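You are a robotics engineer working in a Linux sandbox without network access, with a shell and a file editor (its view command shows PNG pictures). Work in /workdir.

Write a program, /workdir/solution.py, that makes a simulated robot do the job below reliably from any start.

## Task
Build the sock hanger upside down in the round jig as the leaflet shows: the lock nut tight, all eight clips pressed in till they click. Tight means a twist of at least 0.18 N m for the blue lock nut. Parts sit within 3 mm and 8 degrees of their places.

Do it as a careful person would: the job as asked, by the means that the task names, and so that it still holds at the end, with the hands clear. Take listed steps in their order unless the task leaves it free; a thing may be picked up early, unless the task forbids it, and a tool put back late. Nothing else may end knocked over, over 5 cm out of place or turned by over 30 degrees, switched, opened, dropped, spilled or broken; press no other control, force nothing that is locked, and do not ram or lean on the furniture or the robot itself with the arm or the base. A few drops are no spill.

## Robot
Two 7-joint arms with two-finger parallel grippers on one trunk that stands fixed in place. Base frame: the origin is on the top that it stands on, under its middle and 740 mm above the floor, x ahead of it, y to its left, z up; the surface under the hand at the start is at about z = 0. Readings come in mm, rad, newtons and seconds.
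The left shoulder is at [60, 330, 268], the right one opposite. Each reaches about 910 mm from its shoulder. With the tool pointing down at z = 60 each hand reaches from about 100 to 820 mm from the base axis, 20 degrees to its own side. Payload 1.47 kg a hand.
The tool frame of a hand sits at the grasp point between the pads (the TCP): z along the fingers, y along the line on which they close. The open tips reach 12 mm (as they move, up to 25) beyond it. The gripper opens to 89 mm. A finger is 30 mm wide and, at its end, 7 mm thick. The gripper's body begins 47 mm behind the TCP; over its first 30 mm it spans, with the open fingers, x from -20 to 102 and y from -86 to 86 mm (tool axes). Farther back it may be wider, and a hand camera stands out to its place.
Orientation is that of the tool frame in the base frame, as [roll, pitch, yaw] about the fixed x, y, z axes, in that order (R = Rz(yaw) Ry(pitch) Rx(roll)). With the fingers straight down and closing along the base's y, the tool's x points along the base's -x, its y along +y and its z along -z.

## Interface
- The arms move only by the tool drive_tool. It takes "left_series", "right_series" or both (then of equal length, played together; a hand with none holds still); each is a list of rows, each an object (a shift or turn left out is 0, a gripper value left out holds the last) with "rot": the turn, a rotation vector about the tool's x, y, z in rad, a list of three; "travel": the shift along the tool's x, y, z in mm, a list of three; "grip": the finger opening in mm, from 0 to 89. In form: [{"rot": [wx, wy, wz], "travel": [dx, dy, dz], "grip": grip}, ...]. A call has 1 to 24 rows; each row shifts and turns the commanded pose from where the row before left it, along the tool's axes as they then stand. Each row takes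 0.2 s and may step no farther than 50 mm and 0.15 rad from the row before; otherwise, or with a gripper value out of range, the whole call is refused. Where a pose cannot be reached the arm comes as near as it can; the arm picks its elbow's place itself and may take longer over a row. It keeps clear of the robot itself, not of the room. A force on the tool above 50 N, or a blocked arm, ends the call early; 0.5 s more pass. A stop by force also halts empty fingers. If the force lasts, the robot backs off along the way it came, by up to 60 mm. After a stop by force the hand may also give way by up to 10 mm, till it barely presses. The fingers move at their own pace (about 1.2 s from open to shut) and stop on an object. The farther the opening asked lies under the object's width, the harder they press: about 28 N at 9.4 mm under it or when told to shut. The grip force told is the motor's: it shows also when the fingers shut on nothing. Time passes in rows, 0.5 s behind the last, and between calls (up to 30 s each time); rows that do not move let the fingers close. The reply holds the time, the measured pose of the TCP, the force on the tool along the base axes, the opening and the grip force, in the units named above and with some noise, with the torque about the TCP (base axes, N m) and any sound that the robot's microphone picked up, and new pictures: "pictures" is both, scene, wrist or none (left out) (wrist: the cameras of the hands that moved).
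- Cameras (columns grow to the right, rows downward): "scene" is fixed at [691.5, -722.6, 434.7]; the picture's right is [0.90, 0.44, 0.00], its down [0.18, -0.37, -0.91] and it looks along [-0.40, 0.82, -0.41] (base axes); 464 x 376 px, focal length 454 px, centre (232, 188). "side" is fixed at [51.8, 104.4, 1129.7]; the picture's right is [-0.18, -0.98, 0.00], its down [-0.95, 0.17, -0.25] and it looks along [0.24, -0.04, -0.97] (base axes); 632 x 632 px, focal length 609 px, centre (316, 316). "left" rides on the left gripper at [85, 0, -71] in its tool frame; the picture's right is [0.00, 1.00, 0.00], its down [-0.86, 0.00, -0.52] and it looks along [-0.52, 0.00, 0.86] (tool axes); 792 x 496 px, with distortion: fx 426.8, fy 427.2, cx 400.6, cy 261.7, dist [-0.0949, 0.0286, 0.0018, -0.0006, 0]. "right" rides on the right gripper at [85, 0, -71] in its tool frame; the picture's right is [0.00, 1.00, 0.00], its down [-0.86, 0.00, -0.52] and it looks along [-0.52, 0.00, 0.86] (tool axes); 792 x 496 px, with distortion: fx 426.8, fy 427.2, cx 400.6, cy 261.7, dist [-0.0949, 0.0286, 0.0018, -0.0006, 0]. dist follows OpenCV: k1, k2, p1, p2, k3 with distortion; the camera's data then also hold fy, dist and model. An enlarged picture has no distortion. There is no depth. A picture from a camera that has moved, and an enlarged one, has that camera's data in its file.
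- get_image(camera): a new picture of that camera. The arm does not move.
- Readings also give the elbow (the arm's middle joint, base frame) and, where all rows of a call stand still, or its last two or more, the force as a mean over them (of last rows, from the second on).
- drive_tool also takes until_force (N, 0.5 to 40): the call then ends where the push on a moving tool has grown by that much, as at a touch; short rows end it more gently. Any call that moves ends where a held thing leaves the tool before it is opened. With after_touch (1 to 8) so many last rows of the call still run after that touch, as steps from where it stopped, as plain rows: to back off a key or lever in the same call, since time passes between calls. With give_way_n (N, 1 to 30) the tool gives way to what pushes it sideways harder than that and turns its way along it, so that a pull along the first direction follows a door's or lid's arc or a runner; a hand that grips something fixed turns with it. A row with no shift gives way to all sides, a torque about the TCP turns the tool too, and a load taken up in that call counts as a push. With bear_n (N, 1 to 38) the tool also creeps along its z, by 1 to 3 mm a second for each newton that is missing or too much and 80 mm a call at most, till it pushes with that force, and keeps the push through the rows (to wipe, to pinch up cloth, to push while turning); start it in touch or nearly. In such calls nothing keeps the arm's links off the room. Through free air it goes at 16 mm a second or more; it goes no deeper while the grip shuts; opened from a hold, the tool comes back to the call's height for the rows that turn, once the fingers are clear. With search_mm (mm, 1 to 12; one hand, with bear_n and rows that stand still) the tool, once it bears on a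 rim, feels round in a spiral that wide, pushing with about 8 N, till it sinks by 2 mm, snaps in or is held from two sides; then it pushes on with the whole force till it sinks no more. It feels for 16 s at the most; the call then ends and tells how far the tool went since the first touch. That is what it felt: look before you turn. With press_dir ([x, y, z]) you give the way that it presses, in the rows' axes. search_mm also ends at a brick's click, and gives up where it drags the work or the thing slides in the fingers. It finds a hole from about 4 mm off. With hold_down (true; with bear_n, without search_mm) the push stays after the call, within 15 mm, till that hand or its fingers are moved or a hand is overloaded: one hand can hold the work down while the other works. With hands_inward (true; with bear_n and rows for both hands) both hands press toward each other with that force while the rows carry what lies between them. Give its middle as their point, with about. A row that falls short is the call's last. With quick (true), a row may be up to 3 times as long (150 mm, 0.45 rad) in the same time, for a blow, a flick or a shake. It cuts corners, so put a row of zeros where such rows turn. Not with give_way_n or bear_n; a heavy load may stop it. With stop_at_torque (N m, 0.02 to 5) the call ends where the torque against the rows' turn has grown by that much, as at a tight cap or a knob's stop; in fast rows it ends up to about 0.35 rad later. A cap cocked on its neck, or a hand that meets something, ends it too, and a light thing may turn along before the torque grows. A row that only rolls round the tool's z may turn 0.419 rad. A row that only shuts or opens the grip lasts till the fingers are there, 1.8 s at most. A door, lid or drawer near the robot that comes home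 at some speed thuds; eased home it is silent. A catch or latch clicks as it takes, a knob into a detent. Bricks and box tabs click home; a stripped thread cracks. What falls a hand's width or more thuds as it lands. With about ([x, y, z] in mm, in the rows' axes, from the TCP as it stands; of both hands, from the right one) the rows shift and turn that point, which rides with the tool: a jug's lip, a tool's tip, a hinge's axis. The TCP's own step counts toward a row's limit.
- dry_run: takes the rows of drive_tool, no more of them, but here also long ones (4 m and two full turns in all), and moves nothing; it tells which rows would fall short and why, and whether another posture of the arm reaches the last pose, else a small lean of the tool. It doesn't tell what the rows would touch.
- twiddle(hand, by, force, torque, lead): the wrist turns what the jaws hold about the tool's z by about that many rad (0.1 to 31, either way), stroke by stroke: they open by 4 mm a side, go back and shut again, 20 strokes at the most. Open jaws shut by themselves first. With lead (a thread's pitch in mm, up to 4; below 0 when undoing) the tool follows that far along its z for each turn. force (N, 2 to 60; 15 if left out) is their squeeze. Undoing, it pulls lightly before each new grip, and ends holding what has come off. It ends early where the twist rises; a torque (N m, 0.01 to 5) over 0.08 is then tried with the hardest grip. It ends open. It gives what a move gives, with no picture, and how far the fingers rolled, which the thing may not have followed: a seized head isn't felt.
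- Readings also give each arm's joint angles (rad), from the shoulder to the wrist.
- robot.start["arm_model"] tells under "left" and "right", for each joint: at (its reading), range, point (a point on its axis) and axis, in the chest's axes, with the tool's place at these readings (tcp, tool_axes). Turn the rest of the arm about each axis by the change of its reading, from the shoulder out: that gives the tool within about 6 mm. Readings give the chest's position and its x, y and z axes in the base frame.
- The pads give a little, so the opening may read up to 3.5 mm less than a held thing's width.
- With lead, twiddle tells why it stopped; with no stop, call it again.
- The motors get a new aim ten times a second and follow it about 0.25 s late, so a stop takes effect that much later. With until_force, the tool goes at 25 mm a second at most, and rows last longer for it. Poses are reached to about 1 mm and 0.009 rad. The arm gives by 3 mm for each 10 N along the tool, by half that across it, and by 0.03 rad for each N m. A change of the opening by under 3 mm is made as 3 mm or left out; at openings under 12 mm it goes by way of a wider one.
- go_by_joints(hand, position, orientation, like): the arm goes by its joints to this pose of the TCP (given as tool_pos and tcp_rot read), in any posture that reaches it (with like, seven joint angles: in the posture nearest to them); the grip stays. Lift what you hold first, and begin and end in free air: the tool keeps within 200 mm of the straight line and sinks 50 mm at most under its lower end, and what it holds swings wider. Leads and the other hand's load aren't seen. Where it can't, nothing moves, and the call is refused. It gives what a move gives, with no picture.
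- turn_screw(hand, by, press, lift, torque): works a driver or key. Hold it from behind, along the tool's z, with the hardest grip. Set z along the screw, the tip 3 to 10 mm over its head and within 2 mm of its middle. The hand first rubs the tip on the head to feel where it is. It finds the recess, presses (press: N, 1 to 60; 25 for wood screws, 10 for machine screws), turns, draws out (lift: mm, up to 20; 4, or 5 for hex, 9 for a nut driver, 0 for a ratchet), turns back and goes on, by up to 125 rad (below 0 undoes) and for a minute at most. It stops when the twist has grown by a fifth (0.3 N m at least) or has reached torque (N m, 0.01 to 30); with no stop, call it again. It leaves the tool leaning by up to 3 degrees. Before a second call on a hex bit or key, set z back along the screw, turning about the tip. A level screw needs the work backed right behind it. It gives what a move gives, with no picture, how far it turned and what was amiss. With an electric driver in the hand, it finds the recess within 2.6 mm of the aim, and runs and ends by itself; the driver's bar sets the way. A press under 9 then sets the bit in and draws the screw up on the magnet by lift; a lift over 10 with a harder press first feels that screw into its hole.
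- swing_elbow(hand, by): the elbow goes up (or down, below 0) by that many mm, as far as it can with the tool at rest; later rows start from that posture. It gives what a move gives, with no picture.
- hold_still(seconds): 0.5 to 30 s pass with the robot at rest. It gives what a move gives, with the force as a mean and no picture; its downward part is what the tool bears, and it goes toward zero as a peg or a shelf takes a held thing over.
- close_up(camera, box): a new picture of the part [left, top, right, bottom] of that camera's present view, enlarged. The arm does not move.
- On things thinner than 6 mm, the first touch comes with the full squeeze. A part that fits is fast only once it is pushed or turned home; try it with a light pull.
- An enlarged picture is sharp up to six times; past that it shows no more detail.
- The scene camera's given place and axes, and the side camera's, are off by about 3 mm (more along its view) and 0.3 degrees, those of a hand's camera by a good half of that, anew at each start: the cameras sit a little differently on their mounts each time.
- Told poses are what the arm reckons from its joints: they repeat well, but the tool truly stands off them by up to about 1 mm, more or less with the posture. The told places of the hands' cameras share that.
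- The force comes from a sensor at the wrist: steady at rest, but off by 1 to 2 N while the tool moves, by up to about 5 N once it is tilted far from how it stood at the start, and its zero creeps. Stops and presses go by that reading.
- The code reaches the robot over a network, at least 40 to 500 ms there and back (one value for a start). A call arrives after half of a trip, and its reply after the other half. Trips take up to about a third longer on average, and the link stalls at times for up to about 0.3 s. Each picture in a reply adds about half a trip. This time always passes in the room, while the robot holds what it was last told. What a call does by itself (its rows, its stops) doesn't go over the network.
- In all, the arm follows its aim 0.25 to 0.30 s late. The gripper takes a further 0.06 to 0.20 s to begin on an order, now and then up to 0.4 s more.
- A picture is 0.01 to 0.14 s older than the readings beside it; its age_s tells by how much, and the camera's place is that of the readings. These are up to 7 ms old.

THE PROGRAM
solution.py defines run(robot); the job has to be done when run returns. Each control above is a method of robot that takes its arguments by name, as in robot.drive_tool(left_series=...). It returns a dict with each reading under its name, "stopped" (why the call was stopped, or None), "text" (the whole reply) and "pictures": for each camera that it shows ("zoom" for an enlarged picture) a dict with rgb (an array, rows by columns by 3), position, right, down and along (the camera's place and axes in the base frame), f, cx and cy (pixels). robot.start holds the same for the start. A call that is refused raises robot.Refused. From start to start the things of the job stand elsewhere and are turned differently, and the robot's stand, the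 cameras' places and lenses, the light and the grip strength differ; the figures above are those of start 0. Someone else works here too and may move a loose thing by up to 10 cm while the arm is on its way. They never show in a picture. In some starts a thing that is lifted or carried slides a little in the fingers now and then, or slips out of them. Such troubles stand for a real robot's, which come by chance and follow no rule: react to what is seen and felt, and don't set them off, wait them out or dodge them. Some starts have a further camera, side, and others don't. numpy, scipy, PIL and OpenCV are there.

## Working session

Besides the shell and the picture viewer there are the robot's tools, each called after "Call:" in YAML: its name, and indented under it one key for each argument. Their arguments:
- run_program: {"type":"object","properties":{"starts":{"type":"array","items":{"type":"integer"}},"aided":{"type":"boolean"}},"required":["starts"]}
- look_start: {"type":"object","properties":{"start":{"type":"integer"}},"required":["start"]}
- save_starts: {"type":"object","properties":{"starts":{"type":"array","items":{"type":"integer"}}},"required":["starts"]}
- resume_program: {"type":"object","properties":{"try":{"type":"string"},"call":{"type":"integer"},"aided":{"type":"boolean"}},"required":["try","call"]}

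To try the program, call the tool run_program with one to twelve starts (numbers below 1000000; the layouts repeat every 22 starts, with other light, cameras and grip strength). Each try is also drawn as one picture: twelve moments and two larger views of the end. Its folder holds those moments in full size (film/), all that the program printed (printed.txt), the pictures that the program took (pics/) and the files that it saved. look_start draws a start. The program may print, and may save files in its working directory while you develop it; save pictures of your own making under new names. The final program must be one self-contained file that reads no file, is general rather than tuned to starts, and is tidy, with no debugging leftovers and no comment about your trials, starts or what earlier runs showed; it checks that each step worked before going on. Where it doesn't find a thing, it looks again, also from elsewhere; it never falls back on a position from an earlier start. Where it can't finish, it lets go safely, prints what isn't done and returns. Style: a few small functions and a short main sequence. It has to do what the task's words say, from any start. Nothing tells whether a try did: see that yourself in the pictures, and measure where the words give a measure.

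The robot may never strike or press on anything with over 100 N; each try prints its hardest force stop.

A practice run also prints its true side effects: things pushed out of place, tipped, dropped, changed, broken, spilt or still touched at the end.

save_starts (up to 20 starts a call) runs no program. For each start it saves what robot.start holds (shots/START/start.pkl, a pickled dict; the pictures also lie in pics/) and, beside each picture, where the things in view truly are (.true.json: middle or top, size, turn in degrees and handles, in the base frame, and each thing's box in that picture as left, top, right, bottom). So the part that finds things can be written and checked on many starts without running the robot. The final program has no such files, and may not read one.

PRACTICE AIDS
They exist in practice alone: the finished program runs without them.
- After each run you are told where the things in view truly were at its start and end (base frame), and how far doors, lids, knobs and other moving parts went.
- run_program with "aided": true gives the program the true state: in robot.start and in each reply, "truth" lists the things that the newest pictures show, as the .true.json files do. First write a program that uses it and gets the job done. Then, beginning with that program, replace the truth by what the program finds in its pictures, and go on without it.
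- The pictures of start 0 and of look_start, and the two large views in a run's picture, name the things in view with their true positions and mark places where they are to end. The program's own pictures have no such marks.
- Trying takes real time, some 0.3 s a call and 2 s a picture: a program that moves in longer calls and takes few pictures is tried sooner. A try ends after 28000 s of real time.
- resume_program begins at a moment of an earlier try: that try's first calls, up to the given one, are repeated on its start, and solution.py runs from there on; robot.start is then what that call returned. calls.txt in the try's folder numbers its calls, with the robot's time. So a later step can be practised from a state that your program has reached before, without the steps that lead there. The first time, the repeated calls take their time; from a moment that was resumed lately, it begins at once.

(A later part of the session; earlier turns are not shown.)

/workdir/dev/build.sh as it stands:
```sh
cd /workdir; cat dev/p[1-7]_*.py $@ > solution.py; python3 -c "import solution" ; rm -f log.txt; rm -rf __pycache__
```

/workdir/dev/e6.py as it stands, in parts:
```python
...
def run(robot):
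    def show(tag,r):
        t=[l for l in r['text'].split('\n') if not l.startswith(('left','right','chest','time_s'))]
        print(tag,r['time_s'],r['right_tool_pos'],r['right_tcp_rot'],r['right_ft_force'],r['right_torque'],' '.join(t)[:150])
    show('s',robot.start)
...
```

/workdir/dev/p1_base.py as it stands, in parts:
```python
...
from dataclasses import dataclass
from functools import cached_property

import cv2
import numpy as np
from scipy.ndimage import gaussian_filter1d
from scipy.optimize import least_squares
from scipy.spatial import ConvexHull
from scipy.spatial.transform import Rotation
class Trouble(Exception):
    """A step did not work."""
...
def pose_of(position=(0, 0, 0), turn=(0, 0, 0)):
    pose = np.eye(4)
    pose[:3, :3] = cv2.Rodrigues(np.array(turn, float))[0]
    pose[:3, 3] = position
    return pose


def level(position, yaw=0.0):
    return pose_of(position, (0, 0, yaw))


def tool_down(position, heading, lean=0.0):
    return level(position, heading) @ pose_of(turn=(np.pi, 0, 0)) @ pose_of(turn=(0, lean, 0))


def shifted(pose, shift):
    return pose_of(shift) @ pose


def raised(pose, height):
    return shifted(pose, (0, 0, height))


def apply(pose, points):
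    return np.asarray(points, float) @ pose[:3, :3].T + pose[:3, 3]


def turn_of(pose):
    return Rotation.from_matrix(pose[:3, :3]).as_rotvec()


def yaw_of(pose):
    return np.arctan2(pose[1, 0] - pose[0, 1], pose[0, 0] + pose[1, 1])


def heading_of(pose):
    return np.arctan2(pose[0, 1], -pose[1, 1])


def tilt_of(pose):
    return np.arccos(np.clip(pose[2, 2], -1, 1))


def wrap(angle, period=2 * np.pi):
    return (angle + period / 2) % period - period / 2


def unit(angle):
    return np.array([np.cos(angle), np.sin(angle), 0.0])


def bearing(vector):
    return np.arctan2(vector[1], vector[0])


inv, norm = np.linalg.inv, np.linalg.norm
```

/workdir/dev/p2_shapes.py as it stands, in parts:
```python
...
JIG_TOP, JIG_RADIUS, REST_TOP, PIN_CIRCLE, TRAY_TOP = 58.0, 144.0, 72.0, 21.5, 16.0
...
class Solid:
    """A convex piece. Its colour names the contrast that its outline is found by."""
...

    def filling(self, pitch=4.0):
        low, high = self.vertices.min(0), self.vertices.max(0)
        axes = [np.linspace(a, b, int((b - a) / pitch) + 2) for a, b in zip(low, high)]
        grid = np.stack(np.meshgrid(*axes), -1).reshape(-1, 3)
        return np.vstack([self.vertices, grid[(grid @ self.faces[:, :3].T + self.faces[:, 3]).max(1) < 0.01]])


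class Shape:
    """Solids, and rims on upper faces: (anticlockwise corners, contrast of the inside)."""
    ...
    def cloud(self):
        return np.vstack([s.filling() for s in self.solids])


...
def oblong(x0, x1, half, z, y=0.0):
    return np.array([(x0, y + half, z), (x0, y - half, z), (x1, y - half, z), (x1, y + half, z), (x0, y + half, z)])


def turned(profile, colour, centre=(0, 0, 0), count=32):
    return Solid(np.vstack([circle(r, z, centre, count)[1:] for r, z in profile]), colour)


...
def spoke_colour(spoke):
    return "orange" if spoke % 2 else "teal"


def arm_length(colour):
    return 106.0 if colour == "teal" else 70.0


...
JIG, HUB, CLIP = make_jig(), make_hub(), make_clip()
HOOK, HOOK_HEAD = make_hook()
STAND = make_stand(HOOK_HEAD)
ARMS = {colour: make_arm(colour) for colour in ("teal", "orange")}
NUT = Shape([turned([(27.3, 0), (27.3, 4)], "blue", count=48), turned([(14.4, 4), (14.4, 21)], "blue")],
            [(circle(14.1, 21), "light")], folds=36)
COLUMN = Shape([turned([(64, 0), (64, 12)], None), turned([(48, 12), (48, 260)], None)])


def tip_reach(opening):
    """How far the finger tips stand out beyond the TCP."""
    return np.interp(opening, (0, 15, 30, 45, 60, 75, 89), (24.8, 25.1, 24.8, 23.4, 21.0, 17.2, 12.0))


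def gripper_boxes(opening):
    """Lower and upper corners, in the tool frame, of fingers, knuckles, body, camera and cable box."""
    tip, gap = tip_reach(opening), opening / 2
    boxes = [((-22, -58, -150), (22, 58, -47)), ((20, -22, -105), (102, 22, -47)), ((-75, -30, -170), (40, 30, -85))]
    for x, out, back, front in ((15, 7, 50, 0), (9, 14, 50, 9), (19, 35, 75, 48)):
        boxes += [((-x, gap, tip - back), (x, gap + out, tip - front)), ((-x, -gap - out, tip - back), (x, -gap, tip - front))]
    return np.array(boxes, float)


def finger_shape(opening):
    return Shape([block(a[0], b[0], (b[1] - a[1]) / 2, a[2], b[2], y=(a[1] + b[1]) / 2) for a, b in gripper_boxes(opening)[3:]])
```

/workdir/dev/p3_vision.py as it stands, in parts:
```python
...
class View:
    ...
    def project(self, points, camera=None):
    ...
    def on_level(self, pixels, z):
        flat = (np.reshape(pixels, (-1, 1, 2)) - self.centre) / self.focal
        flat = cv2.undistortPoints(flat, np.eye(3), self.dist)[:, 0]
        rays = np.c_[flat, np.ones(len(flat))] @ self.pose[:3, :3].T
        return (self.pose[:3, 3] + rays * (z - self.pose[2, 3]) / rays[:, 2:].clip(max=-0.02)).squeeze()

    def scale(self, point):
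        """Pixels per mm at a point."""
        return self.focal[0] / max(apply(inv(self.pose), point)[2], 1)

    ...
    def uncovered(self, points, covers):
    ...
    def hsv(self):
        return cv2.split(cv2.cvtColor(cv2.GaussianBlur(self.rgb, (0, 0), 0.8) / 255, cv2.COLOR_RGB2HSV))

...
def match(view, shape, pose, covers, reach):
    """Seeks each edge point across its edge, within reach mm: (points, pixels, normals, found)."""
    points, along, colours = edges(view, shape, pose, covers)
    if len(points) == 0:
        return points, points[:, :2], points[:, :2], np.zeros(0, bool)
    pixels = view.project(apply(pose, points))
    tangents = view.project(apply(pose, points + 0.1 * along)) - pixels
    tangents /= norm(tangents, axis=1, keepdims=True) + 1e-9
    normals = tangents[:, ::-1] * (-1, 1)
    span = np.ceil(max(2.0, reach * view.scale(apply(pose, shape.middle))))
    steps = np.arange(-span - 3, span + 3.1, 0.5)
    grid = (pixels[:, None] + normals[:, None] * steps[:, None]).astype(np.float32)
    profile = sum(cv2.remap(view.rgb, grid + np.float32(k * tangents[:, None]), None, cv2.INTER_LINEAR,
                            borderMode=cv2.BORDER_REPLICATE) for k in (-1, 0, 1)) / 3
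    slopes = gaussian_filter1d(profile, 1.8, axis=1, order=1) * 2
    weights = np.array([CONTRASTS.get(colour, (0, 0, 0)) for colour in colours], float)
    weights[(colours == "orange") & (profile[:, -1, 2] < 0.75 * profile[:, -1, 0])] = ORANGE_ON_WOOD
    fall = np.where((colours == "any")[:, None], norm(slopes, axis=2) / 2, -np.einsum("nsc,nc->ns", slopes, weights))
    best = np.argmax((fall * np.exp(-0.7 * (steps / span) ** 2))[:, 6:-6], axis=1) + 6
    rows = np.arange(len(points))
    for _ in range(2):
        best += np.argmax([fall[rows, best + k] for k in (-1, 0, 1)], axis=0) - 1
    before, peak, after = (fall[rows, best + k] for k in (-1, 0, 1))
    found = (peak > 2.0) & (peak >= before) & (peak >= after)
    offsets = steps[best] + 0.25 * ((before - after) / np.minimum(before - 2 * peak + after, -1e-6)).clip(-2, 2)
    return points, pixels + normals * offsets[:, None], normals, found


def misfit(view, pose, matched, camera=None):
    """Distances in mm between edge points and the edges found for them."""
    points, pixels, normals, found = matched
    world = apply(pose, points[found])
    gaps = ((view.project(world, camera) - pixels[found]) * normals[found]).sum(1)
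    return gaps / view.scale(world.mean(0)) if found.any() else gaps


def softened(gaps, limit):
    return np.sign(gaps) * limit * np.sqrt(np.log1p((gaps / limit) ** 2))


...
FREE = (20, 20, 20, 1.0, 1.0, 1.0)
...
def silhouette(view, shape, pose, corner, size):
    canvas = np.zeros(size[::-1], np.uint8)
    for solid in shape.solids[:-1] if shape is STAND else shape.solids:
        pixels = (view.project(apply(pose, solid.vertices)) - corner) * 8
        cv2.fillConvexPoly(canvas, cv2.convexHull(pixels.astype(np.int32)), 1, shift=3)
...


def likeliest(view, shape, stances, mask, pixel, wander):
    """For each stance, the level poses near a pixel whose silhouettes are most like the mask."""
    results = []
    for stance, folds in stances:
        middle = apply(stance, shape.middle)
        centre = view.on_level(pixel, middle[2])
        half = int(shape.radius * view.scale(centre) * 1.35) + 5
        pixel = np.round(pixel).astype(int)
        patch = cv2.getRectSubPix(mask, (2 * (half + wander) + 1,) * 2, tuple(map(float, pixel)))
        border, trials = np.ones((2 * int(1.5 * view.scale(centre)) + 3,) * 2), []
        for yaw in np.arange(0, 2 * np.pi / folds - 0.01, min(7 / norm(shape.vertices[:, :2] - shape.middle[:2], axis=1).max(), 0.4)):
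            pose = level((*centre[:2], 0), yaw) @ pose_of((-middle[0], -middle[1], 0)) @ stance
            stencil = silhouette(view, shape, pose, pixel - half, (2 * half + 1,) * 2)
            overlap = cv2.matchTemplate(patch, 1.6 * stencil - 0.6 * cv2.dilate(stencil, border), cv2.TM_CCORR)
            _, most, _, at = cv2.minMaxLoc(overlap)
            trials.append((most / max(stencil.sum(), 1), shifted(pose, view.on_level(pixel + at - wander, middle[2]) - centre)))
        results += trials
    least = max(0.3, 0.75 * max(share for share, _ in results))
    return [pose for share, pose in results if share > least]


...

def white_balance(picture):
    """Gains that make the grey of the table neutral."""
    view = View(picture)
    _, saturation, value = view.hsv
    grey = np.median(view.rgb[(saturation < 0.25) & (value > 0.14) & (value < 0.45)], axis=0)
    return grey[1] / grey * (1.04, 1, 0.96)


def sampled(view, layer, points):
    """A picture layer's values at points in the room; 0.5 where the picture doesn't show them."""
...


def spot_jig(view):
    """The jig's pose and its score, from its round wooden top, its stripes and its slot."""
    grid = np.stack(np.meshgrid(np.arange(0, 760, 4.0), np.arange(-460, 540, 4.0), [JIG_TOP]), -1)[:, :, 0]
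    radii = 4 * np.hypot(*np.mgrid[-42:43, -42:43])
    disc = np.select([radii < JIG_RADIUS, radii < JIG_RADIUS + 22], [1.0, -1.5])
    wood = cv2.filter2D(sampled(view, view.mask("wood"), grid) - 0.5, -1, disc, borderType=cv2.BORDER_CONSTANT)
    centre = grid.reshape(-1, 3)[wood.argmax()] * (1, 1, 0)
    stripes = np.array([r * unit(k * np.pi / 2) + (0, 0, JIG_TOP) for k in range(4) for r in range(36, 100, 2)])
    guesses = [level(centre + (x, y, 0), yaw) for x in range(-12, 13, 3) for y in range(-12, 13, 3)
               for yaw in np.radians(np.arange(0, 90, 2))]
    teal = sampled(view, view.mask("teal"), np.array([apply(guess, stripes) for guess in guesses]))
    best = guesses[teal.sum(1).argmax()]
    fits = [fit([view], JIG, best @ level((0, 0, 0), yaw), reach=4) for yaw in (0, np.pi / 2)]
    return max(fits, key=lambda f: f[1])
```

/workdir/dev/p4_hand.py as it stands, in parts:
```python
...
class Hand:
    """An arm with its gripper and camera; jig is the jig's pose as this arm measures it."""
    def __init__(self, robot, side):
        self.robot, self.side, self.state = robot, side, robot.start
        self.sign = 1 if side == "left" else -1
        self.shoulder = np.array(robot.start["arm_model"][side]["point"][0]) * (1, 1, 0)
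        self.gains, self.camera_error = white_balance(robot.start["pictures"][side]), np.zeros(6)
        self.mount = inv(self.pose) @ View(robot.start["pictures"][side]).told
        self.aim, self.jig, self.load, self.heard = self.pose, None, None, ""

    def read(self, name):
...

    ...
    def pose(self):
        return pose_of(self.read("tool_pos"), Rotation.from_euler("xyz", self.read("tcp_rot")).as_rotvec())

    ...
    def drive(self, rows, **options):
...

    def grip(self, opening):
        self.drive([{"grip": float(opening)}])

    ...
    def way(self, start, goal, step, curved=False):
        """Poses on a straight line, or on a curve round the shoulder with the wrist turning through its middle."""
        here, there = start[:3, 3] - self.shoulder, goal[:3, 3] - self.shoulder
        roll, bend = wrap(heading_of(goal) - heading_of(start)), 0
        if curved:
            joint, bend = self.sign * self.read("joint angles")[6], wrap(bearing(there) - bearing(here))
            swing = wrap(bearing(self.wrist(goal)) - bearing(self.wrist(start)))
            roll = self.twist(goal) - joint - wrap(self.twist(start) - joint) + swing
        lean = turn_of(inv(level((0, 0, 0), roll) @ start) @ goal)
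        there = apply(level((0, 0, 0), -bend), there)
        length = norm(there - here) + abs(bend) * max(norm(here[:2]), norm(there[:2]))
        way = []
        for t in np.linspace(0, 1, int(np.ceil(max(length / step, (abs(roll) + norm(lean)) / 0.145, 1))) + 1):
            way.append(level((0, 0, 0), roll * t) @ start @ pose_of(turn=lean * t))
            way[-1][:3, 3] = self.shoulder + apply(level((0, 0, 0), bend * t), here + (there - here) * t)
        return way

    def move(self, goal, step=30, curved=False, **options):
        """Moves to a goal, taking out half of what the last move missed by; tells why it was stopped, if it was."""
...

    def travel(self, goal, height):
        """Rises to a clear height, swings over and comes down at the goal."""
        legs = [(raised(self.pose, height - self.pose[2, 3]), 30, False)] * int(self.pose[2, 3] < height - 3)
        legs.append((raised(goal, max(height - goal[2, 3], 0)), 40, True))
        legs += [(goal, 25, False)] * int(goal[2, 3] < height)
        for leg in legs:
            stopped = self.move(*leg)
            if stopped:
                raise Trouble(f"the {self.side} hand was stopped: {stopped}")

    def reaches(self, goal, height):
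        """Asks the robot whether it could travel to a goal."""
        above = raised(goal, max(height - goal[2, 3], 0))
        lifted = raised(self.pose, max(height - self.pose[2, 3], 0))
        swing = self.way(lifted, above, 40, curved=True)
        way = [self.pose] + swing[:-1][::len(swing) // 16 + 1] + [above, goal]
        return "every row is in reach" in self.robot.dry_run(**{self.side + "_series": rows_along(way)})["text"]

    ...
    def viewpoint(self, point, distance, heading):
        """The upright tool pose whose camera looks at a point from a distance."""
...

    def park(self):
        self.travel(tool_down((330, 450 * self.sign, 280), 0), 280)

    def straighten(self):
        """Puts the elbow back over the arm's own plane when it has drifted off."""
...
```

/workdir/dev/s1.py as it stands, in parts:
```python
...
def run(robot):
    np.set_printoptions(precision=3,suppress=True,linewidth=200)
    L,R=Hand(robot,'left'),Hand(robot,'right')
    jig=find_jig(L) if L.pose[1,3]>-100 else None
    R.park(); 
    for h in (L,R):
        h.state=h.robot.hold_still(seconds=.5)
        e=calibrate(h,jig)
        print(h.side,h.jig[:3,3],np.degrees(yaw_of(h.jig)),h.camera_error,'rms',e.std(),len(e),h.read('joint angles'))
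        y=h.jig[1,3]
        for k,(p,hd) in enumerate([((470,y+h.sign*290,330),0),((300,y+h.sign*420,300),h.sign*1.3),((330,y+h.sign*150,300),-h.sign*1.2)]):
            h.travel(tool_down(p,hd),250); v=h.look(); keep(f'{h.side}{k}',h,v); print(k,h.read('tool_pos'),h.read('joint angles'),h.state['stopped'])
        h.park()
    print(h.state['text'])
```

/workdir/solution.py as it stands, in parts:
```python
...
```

View /tmp/a.png

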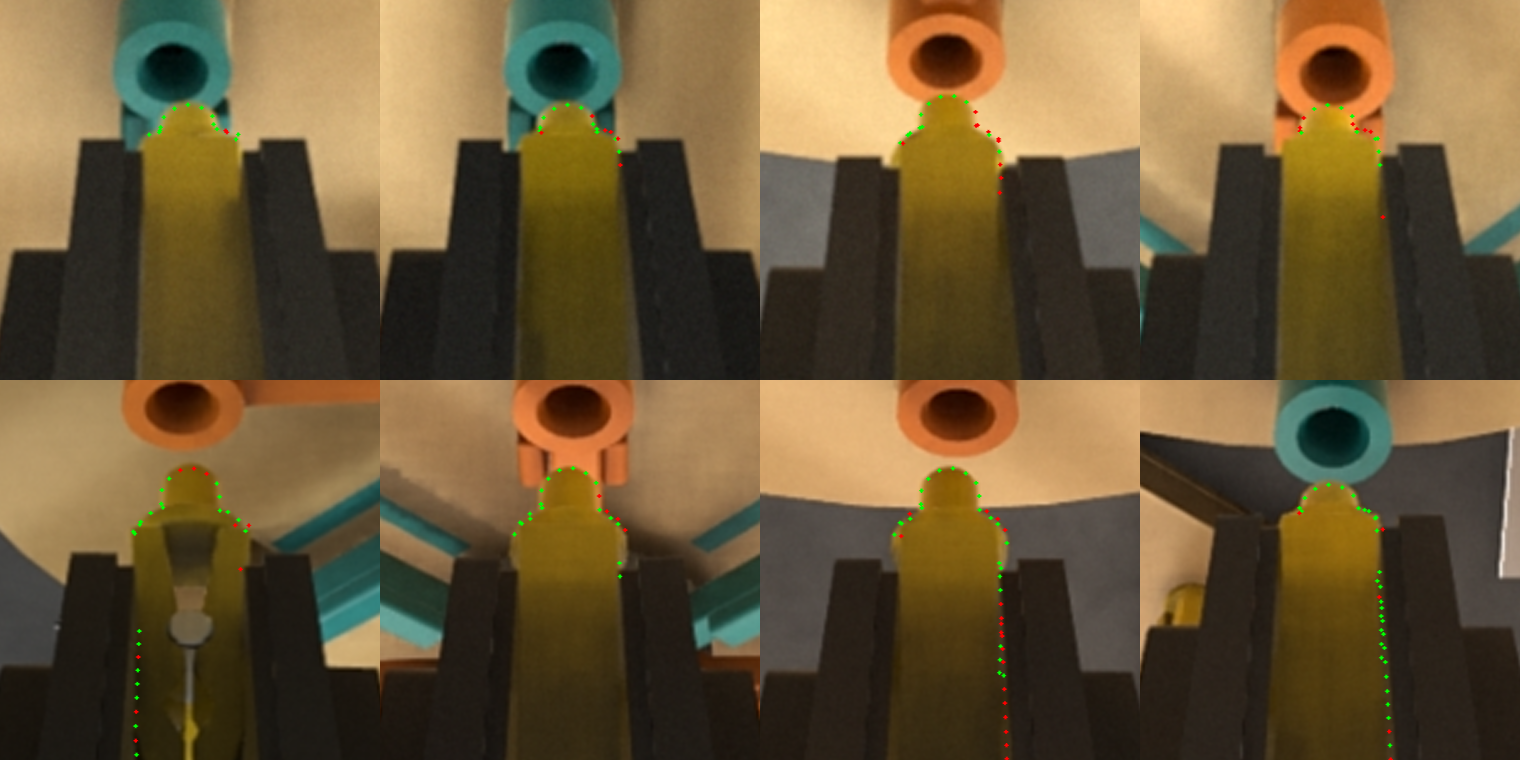

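```bash
cd /workdir; mkdir -p dev/old; cp dev/p[1-7]_*.py dev/dbg.py dev/old/; python3 - <<'E'
def sub(f,a,b):
    s=open(f).read(); assert s.count(a)==1,(f,a,s.count(a)); open(f,'w').write(s.replace(a,b))
sub('dev/p1_base.py','''from functools import cached_property
''','''from functools import cached_property
from itertools import product
''')
sub('dev/p1_base.py','from scipy.ndimage import gaussian_filter1d','from scipy import ndimage')
sub('dev/p1_base.py','import ConvexHull','import ConvexHull, KDTree')
sub('dev/p1_base.py','''def wrap(''','''def lean_of(tool):
    return np.pi - tilt_of(tool)


def backed(tool, distance):
    return tool @ pose_of((0, 0, -distance))


def wrap(''')
sub('dev/p1_base.py','''inv, norm = np.linalg.inv, np.linalg.norm''','''def lattice(*axes):
    return np.stack(np.meshgrid(*axes, indexing="ij"), -1).astype(float)


inv, norm = np.linalg.inv, np.linalg.norm
QUARTERS, TWELFTHS, BOTH_WAYS = np.arange(4) * np.pi / 2, np.arange(12) * np.pi / 6, (0, np.pi)''')
sub('dev/p2_shapes.py','''    def filling(self, pitch=4.0):
        low, high = self.vertices.min(0), self.vertices.max(0)
        axes = [np.linspace(a, b, int((b - a) / pitch) + 2) for a, b in zip(low, high)]
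        grid = np.stack(np.meshgrid(*axes), -1).reshape(-1, 3)
        return np.vstack([self.vertices, grid[(grid @ self.faces[:, :3].T + self.faces[:, 3]).max(1) < 0.01]])
''','''    def shell(self, pitch=4.0):
        """Points on and just under its surface."""
        low, high = self.vertices.min(0), self.vertices.max(0)
        grid = lattice(*[np.linspace(a, b, int((b - a) / pitch) + 2) for a, b in zip(low, high)]).reshape(-1, 3)
        depth = -(grid @ self.faces[:, :3].T + self.faces[:, 3]).max(1)
        return np.vstack([self.vertices, grid[(depth > -0.01) & (depth < 0.8 * pitch)]])
''')
sub('dev/p2_shapes.py','s.filling()','s.shell()')
sub('dev/p2_shapes.py','''COLUMN = Shape([turned([(64, 0), (64, 12)], None), turned([(48, 12), (48, 260)], None)])
''','''STAND_BLOCK, TRAY_CELL = Shape(STAND.solids[-1:]), Shape([turned([(34, -TRAY_TOP), (34, 0)], None, count=12)])
COLUMN = Shape([turned([(64, 0), (64, 12)], None), turned([(48, 12), (48, 330)], None)])
LEAFLET = Shape([Solid(np.vstack([oblong(-8, 190, 222, 0), oblong(182, 190, 222, 230)]))])
''')
sub('dev/p2_shapes.py','''of fingers, knuckles, body, camera and cable box."""''','''of body, camera, cable box, wrist, fingers and knuckles."""''')
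sub('dev/p2_shapes.py','''((-75, -30, -170), (40, 30, -85))]''','''((-75, -30, -170), (40, 30, -85)),
             ((-90, -90, -300), (90, 90, -190))]''')
sub('dev/p2_shapes.py','''def finger_shape(''','''def gripper_corners(opening):
    return np.array([corner for low, high in gripper_boxes(opening) for corner in product(*zip(low, high))])


def finger_shape(''')
sub('dev/p2_shapes.py','gripper_boxes(opening)[3:]','gripper_boxes(opening)[4:]')
sub('dev/p3_vision.py','slopes = gaussian_filter1d','slopes = ndimage.gaussian_filter1d')
sub('dev/p3_vision.py','''    grid = np.stack(np.meshgrid(np.arange(0, 760, 4.0), np.arange(-460, 540, 4.0), [JIG_TOP]), -1)[:, :, 0]''','''    grid = lattice(range(0, 760, 4), range(-460, 540, 4), [JIG_TOP])[:, :, 0]''')
open('dev/p3_vision.py','a').write('''

def spot_leaflet(view, jig):
    """The pose of the bright card that leans behind the jig, or None."""
    value = view.hsv[2]
    bright = value > cv2.threshold((value * 255).clip(0, 255).astype(np.uint8), 0, 1, cv2.THRESH_OTSU)[0] / 255
    face = lattice((6, 14, 40, 90), range(-204, 205, 34), [0]).reshape(-1, 3) @ [[0.64, 0, 0.77], [0, 1, 0], [0, 0, 0]]
    beside = lattice((6, 14, 40, 90), (-232, -220, 220, 232), [0]).reshape(-1, 3) @ [[0.64, 0, 0.77], [0, 1, 0], [0, 0, 0]]
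    table = np.vstack([beside, lattice((-16, -6), range(-204, 205, 34), [0]).reshape(-1, 3)])
    guesses = [level(jig[:3, 3] + (x, y, 0), yaw) for x in range(150, 400, 7) for y in range(-200, 201, 14)
               for yaw in np.radians(range(-21, 22, 3))]
    inside, outside = (sampled(view, bright, np.array([apply(guess, points) for guess in guesses])).mean(1)
                       for points in (face, table))
    return guesses[np.argmax(inside - outside)] if max(inside - outside) > 0.45 else None


def stray_colour(views, colour, grid, known):
    """Which points of a grid show a colour in every picture that can see them, and belong to nothing known."""
    points = grid.reshape(-1, 3)
    masks = [cv2.morphologyEx(view.mask(colour).astype(np.uint8), cv2.MORPH_CLOSE, np.ones((9, 9))) for view in views]
    hits = np.array([sampled(view, cv2.dilate(mask, np.ones((3, 3))), points) == 1 for view, mask in zip(views, masks)])
    likely = np.flatnonzero(hits.sum(0) >= 2)
    near = KDTree(np.vstack([apply(pose, shape.cloud) for shape, pose in known])).query(points[likely], distance_upper_bound=5)[0]
    likely, stray = likely[near > 5], np.zeros(len(points), bool)
    if len(likely):
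        seen = np.array([view.uncovered(points[likely], view.covers + known) for view in views])
        agree, differ = (seen & hits[:, likely]).sum(0), (seen & ~hits[:, likely]).sum(0)
        stray[likely] = (agree >= 2) & (differ == 0)
    return stray.reshape(grid.shape[:-1])


def poses_in(points, shape, stances):
    """The poses, a few for each stance, in which a shape best fills a cluster of points."""
    tree, sample = KDTree(points), shape.cloud[np.linspace(0, len(shape.cloud) - 1, 120).astype(int)]
    centred, poses = pose_of(-shape.cloud.mean(0)), []

    def misfit_of(pose):
        return tree.query(apply(pose, sample))[0].clip(2).mean()
    for stance in stances:
        guesses = [level(points.mean(0) - (0, 0, 3), yaw) @ pose_of(turn=(0, pitch, 0)) @ pose_of(turn=turn_of(stance)) @ centred
                   for yaw in np.radians(range(0, 360, 8)) for pitch in np.radians((0, 14, -14, 32, -32))]
        guesses.sort(key=misfit_of)
        others = [guess for guess in guesses if norm(turn_of(inv(guesses[0]) @ guess)) > 1.2]
        for pose in guesses[:1] + others[:1]:
            for step in (6, 6, 3, 3):
                pose = min((shifted(pose, step * np.array(way)) for way in product((0, -1, 1), repeat=3)), key=misfit_of)
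            poses.append(pose)
    least = min(map(misfit_of, poses))
    return [pose for pose in poses if misfit_of(pose) < least + 2]


def spot_fallen(views, shape, colour, stances, centre, known):
    """The pose and score of a thing that lies in any way near a centre, from pictures taken round it."""
    grid = lattice(range(-150, 151, 4), range(-150, 151, 4), range(2, 140, 4)) + (*centre[:2], 0)
    labels, count = ndimage.label(stray_colour(views, colour, grid, known), np.ones((3, 3, 3)))
    sizes, best = np.bincount(labels.ravel(), minlength=count + 1)[1:], (None, 0.0)
    for label in np.argsort(-sizes)[:5]:
        if sizes[label] > 20 and best[1] < 0.7:
            for guess in poses_in(grid[labels == label + 1], shape, stances):
                pose, _ = fit(views, shape, guess, FREE, known, reach=6)
                best = max(best, fit(views, shape, pose, FREE, known, reach=3), key=lambda f: f[1])
    return best
''')
sub('dev/p4_hand.py','''    def travel(self, goal, height):
        """Rises to a clear height, swings over and comes down at the goal."""
        legs''','''    def height_over(self, clear, goal):
        """The height of the TCP at which gripper and load stay above clear on the way to a goal."""
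        outline = gripper_corners(self.width)
        if self.load:
            outline = np.vstack([outline, apply(self.load.held, self.load.kind.shape.vertices)])
        return clear - min((outline @ pose[2, :3]).min() for pose in self.way(self.pose, goal, 100, curved=True))

    def travel(self, goal, clear):
        """Rises till all is above the height clear, swings over and comes down at the goal."""
        height = self.height_over(clear, goal)
        legs''')
sub('dev/p4_hand.py','''    def reaches(self, goal, height):
        """Asks the robot whether it could travel to a goal."""
''','''    def reaches(self, goal, clear):
        """Asks the robot whether it could travel to a goal."""
        height = self.height_over(clear, goal)
''')
sub('dev/p4_hand.py','''0), 280)

''','''0), 255)

''')
sub('dev/p4_hand.py','''    def grip(self''','''    def bear(self, force, **options):
        """Pushes straight down with a force."""
        return self.drive([{}] * 6, bear_n=force, press_dir=(-self.pose[2, :3]).tolist(), **options)

    def grip(self''')
E
cat > dev/p5_kinds.py <<'E'


# ---------------------------------------------------------------- the parts and how to take them

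@dataclass(eq=False)
class Grasp:
    """Tool poses in a part's frame: where the fingers shut, and where the tool sits once they have."""
    shut: np.ndarray
    sits: np.ndarray
    width: float
    opening: float
    cost: float


@dataclass(eq=False)
class Kind:
    """A kind of part and the side of the hand that fits it.

    It waits at the height rest in its holder, if it has one, and looks like waiting there. It goes in from entry
    above its seat, and is in once it stands less than proud above it. tumbled lists (stance, grasps) for the
    other ways in which it can lie.
    """
    name: str
    count: int
    side: str
    colour: str
    shape: Shape
    entry: float
    proud: float
    grasps: list
    tumbled: list
    rest: float = 0.0
    holder: Shape = None
    waiting: Shape = None

    def __post_init__(self):
        self.waiting = self.waiting or self.shape
        self.stances = [np.eye(4)] + [stance for stance, _ in self.tumbled]


@dataclass(eq=False)
class Part:
    """A part and its pose; a stray one has been in the hand and doesn't lie where it first waited."""
    kind: Kind
    pose: np.ndarray
    stray: bool = False

    @property
    def middle(self):
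        return apply(self.pose, self.kind.shape.middle)

    @property
    def upright(self):
        return tilt_of(self.pose) < 0.7

    @property
    def grasps(self):
        ways = [(np.eye(4), self.kind.grasps)] + self.kind.tumbled
        return [grasp for stance, grasps in ways if tilt_of(self.pose @ inv(stance)) < 0.9 for grasp in grasps]


@dataclass(eq=False)
class Load:
    """A part in the fingers; held is its pose in the tool frame."""
    kind: Kind
    grasp: Grasp
    held: np.ndarray


def grasp_of(point, heading, width, play, lean=0.0, roll=0.0, cost=0.0, stance=np.eye(4)):
    """The grasp over a point whose lowest finger corner stays at the height of that point."""
    opening = width + 2 * play
    rise = 15 * abs(np.sin(lean)) + (opening / 2 + 7) * abs(np.sin(roll))
    tips, leaning = inv(stance) @ raised(tool_down(point, heading), rise), backed(pose_of(turn=(0, lean, 0)), tip_reach(width))
    return Grasp(tips @ pose_of(turn=(roll, 0, 0)) @ leaning, tips @ leaning, width, opening, cost + rise / 2 + 4 * abs(roll))


def tumbled(shape, angles, contact, width, floor, headings=BOTH_WAYS, leans=(0, 16, -16, -28, 40, 50, 57)):
    """A stance, given by Euler angles in degrees, and its grasps with a finger corner under the contact point."""
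    stance = pose_of(turn=Rotation.from_euler("zyx", angles, degrees=True).as_rotvec())
    stance[2, 3] = -apply(stance, shape.vertices)[:, 2].min()
    point, grasps = apply(stance, contact) * (1, 1, 0), []
    for heading, lean, extra in product(headings, np.radians(leans), (0, 2.5)):
        ahead = 15 * np.cos(lean) * np.clip(lean / 0.5, -1, 1) * unit(heading)
        grasps.append(grasp_of(point + ahead + (0, 0, floor + extra), heading, width, 5, lean, cost=extra, stance=stance))
    return stance, grasps


def arm_kind(colour):
    shape, end, places = ARMS[colour], arm_length(colour), (53, 42, 62) if colour == "teal" else (27,)
    leans, rolls = np.radians([0, 8, -8, 16, -16, 24, -24, 32]), np.radians([0, 7, -7, 14, -14, 20, -20])
    grasps = [grasp_of((x, 0, 1.3), heading, 8, 5, lean, roll, cost=0.3 * (x != places[0]) + 0.5 * (heading == 0))
              for x, heading, lean, roll in product(places, BOTH_WAYS, leans, rolls)]
    ways = [tumbled(shape, (0, 0, roll), (end, 0, 7.5), width, floor, leans=(0, 16, -16))
            for roll, width, floor in ((90, 15, 12), (-90, 15, 12), (180, 17.6, 10))]
    return Kind(colour + " arm", 4, "left", colour, shape, 7, 2.5, grasps, ways)


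ARM_KINDS = {colour: arm_kind(colour) for colour in ARMS}
HOOKS = Kind("hook", 1, "right", "pale", HOOK, 53, 8,
             [grasp_of((0, 0, 14.5), heading, 10.8, 9) for heading in BOTH_WAYS],
             [tumbled(HOOK, (yaw, 79, 0), (0, 0, 26), 10.8, 7) for yaw in (90, -90)], JIG_TOP, STAND_BLOCK, STAND)
HUBS = Kind("hub", 1, "right", "pale", HUB, 34, 4,
            [grasp_of((0, 0, 1.3), heading, 58.8, 7, lean) for heading in TWELFTHS for lean in np.radians([0, 12, 24])],
            [tumbled(HUB, (0, 180, 0), (0, 0, 5), 58.8, 2, TWELFTHS), tumbled(HUB, (0, 90, 0), (0, 0, 5), 58.8, 20)])
NUTS = Kind("lock nut", 1, "left", "blue", NUT, 17, 12.5,
            [grasp_of((0, 0, 6), heading, 29, 8, lean) for heading in TWELFTHS for lean in np.radians([0, 12, 24])],
            [tumbled(NUT, (0, 180, 0), (0, 0, 2), 54.6, 8, TWELFTHS), tumbled(NUT, (0, 127, 0), (0, 0, 2), 54.6, 12, TWELFTHS)])
CLIPS = Kind("clip", 8, "right", "yellow", CLIP, 10, 7,
             [grasp_of((0, 0, 13), heading, 11.8 + abs(np.sin(heading)), 6, lean, cost=0.5 * abs(np.sin(heading)))
              for heading in QUARTERS for lean in np.radians([0, 8, -8, 16, -16, 24, -24, 30])],
             [tumbled(CLIP, (yaw, 90, 0), (0, 0, 25), 11.8, 1.8) for yaw in (0, 90, 180, 270)], TRAY_TOP, TRAY_CELL)
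E
cat > dev/p6_bench.py <<'E'


# ---------------------------------------------------------------- finding the jig

def find_jig(hand):
    """The jig's rough pose, from the first picture that shows it well."""
    for y in (None, 0, 200, -100):
        if y is not None:
            hand.travel(tool_down((450, y * hand.sign, 330), 0), 300)
        pose, score = spot_jig(hand.look())
        if score > 0.7:
            return pose
    raise Trouble("the jig was not found")


def calibrate(hand, jig, clear):
    """Looks at the jig from all sides, and fits its pose together with the camera's mounting error."""
    views, azimuth = [], bearing(jig[:3, 3] - hand.shoulder)
    for twist, aside, distance in ((-2.1, -60, 200), (-1.0, 60, 260), (0, -60, 260), (1.0, 60, 190), (2.1, 0, 220)):
        point = apply(jig, (0, 0, JIG_TOP)) + aside * unit(azimuth + twist + np.pi / 2)
        hand.travel(hand.viewpoint(point, distance, azimuth + twist), clear)
        views.append(hand.look())
    guesses = [[fit([view], JIG, jig @ level((0, 0, 0), yaw), reach=8) for view in views] for yaw in (0, np.pi / 2)]
    fits = max(guesses, key=lambda fits: sum(score for _, score in fits))
    if min(score for _, score in fits) < 0.6:
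        raise Trouble("the jig could not be measured")
    matches = [match(view, JIG, pose, (), 1.5) for view, (pose, _) in zip(views, fits)]

    def jig_at(values):
        return level(fits[0][0][:3, 3] * (1, 1, 0) + values[:3], yaw_of(fits[0][0]) + values[3])

    def errors(values):
        mounting = pose_of(values[4:7], values[7:])
        gaps = [misfit(view, jig_at(values), m, view.told @ mounting) for view, m in zip(views, matches)]
        return np.r_[softened(np.concatenate(gaps), 0.3), values[2], values[4:7] / 5, values[7:] * 60]
    values = least_squares(errors, np.zeros(10), x_scale=[1, 1, 1, 0.01, 1, 1, 1, 0.01, 0.01, 0.01]).x
    hand.jig, hand.camera_error = jig_at(values), values[4:]


# ---------------------------------------------------------------- what is where

def of_kind(parts, kind):
    return [part for part in parts if part.kind is kind]


class Bench:
    """What is known of the room: loose parts in the base frame, built ones in the jig's frame."""

    def __init__(self, robot):
        self.hands = {side: Hand(robot, side) for side in ("left", "right")}
        self.fixtures = [(COLUMN, level(place)) for place in [(15, 0, 0)] + [h.shoulder for h in self.hands.values()]]
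        self.loose, self.built, self.hand, self.jig = [], [], None, None
        self.vacant, self.shunned, self.lost_at = [], [], None

    @property
    def clear(self):
        """A height above everything on the table."""
        tops = [apply(part.pose, part.kind.shape.vertices)[:, 2].max() for part in self.loose + self.built]
        return max(tops + [98]) + 15

    def use(self, side):
        """Hands the work over to one hand and takes the other out of its way."""
        hand, first = self.hands[side], self.jig is None
        if hand is not self.hand:
            self.hands["left" if side == "right" else "right"].park()
            self.hand = hand
        hand.straighten()
        if first:
            self.jig = find_jig(hand)
        if hand.jig is None:
            calibrate(hand, self.jig, self.clear)
        if first:
            self.go(hand.viewpoint(self.jig[:3, 3] + (230, 0, 60), 430, -2.9 * hand.sign))
            leaflet = spot_leaflet(hand.look(), self.jig)
            self.fixtures += [] if leaflet is None else [(LEAFLET, leaflet)]
        return hand

    def go(self, goal):
        self.hand.travel(goal, self.clear)

    def things(self, without=None):
        """Everything that is known to stand in the room, as (shape, pose), the jig first."""
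        return ([(JIG, self.hand.jig)] + self.fixtures
                + [(part.kind.holder, part.pose) for part in self.loose if part.kind.holder and not part.stray]
                + [(part.kind.shape, part.pose) for part in self.loose if part is not without]
                + [(part.kind.shape, self.hand.jig @ part.pose) for part in self.built if part is not without])

    def cloud(self, without=None):
        return np.vstack([apply(pose, shape.cloud) for shape, pose in self.things(without)])

    def missing(self, kind):
        return kind.count - len(of_kind(self.built + self.loose, kind))

    def survey(self, kinds):
        """Looks over the hand's side of the table, from several places if need be, for waiting parts of these kinds."""
        hand, scores = self.hand, {}
        centre, kept = hand.jig[:3, 3], [part for part in self.loose if part.kind not in kinds or part.stray]

        def on_table(point):
            return 40 < point[0] < 720 and abs(point[1]) < 760 and norm((point - centre)[:2]) > 110

        for x, y, heading in ((490, 260, 0), (300, 420, 1.3), (330, 130, -1.2), (520, 120, 0.3), (420, 480, 0.4)):
            hand.travel(tool_down((x, centre[1] + y * hand.sign, 320), heading * hand.sign), 230)
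            view = hand.look()
            view.covers += [(JIG, hand.jig)] + [thing for thing in self.fixtures if thing[0] is COLUMN]
            for kind in kinds:
                scores.update((Part(kind, pose), score) for pose, score in spot(view, kind.waiting, kind.colour, kind.rest, on_table))
            self.loose = list(kept)
            for part in sorted(scores, key=scores.get, reverse=True):
                twin = any(norm(part.middle - other.middle) < 16 for other in of_kind(self.loose + self.vacant, part.kind))
                if not twin and self.missing(part.kind) > 0:
                    self.loose.append(part)
            if not any(self.missing(kind) for kind in kinds):
                break

    def views_round(self, point, distance=260):
        """Pictures of a point from up to four sides."""
        hand, cloud, views = self.hand, self.cloud(), []
        hand.grip(89)
        for twist in sorted((-2.1, -0.7, 0.7, 2.1), reverse=bool(hand.twist(hand.pose) > 0)):
            poses = (hand.viewpoint(point, distance + more, bearing(point - hand.shoulder) + twist) for more in (0, 80, 160))
            pose = next((pose for pose in poses if strain(hand, pose, 89, cloud) < 5 and hand.reaches(pose, self.clear)), None)
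            if pose is not None:
                self.go(pose)
                views.append(hand.look())
        return views

    def search(self, kind, point):
        """Looks round a point for a part that may lie in any way; tells whether it found one."""
        views = self.views_round(np.array([*point[:2], 45]))
        pose, score = spot_fallen(views, kind.shape, kind.colour, kind.stances, point, self.things()) if views[1:] else (None, 0)
        if score > 0.45:
            self.loose.append(Part(kind, pose, stray=True))
        return score > 0.45

    def find(self, kind):
        """Makes sure that a loose part of a kind is known, and first of all one that has just left the hand."""
        lost_at, self.lost_at = self.lost_at, None
        if lost_at is not None and self.missing(kind) and self.search(kind, lost_at):
            return
        if not of_kind(self.loose, kind):
            self.use(kind.side)
            self.survey([kind])
        centre = self.hand.pose[:3, 3] if lost_at is None else lost_at
        places = [self.jig[:3, 3], *lattice((150, 340, 530), range(-570, 571, 190), [0]).reshape(-1, 3)]
        for point in sorted(places, key=lambda point: norm(point - centre)):
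            if of_kind(self.loose, kind) and not (lost_at is not None and self.missing(kind) and norm((point - centre)[:2]) < 260):
                return
            self.use(kind.side if point[1] * self.hands[kind.side].sign > -200 else "left" if point[1] > 0 else "right")
            self.search(kind, point)
        if not of_kind(self.loose, kind):
            raise Trouble(f"no {kind.name} was found")

    def inspect(self, part, view):
        """Measures a waiting part from close by; False if it isn't where it was."""
        kind, middle = part.kind, level(part.middle)
        covers = [thing for thing in self.things(part) if thing[0] is not kind.holder]
        turns = {CLIPS: np.arange(-3, 5) * np.pi / 8, HOOKS: [0]}.get(kind, BOTH_WAYS)
        fits = [fit([view], kind.waiting, middle @ level((0, 0, 0), turn) @ inv(middle) @ part.pose, covers=covers) for turn in turns]
        pose, score = max(fits, key=lambda f: f[1] - 0.02 * abs(wrap(yaw_of(f[0]) - yaw_of(part.pose))))
        if score > 0.5:
            part.pose = level((*pose[:2, 3], kind.rest), yaw_of(pose))
        return score > 0.5

    def measure(self, views, parts, load=()):
        """Updates the poses of some built parts from pictures; tells the jig's pose in them and the parts' scores."""
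        jig, score = fit(views, JIG, self.hand.jig, (1, 1, 0.3, 0.0005, 0.0005, 0.01), self.things()[1:] + list(load), reach=2)
        jig, scores = jig if score > 0.6 else self.hand.jig, []
        for part in parts:
            shape = HOOK_HEAD if part.kind is HOOKS else part.kind.shape
            pose, score = fit(views, shape, jig @ part.pose, (3, 3, 0.02, 0.001, 0.001, 0.1), self.things(part)[1:] + list(load), reach=3)
            if score > 0.45:
                part.pose = inv(jig) @ pose
            scores.append(score)
        return jig, scores


# ---------------------------------------------------------------- planning

def strain(hand, tool, opening, cloud):
    """How awkward a tool pose is: infinite where it is out of reach or the gripper would touch something."""
    twist, wrist = abs(hand.twist(tool)), hand.wrist(tool)
    folded = np.hypot(norm(wrist[:2]) - 76, wrist[2] - 268) < 141 or norm(wrist[:2]) < 170
    if twist > 2.75 or folded or lean_of(tool) > 1.16 or apply(tool, gripper_corners(opening))[:, 2].min() < 0.7:
        return np.inf
    boxes, points = gripper_boxes(opening), apply(inv(tool), cloud)
    points = points[(abs(points - (0, 0, -135)) < (115, 105, 175)).all(1)][:, None]
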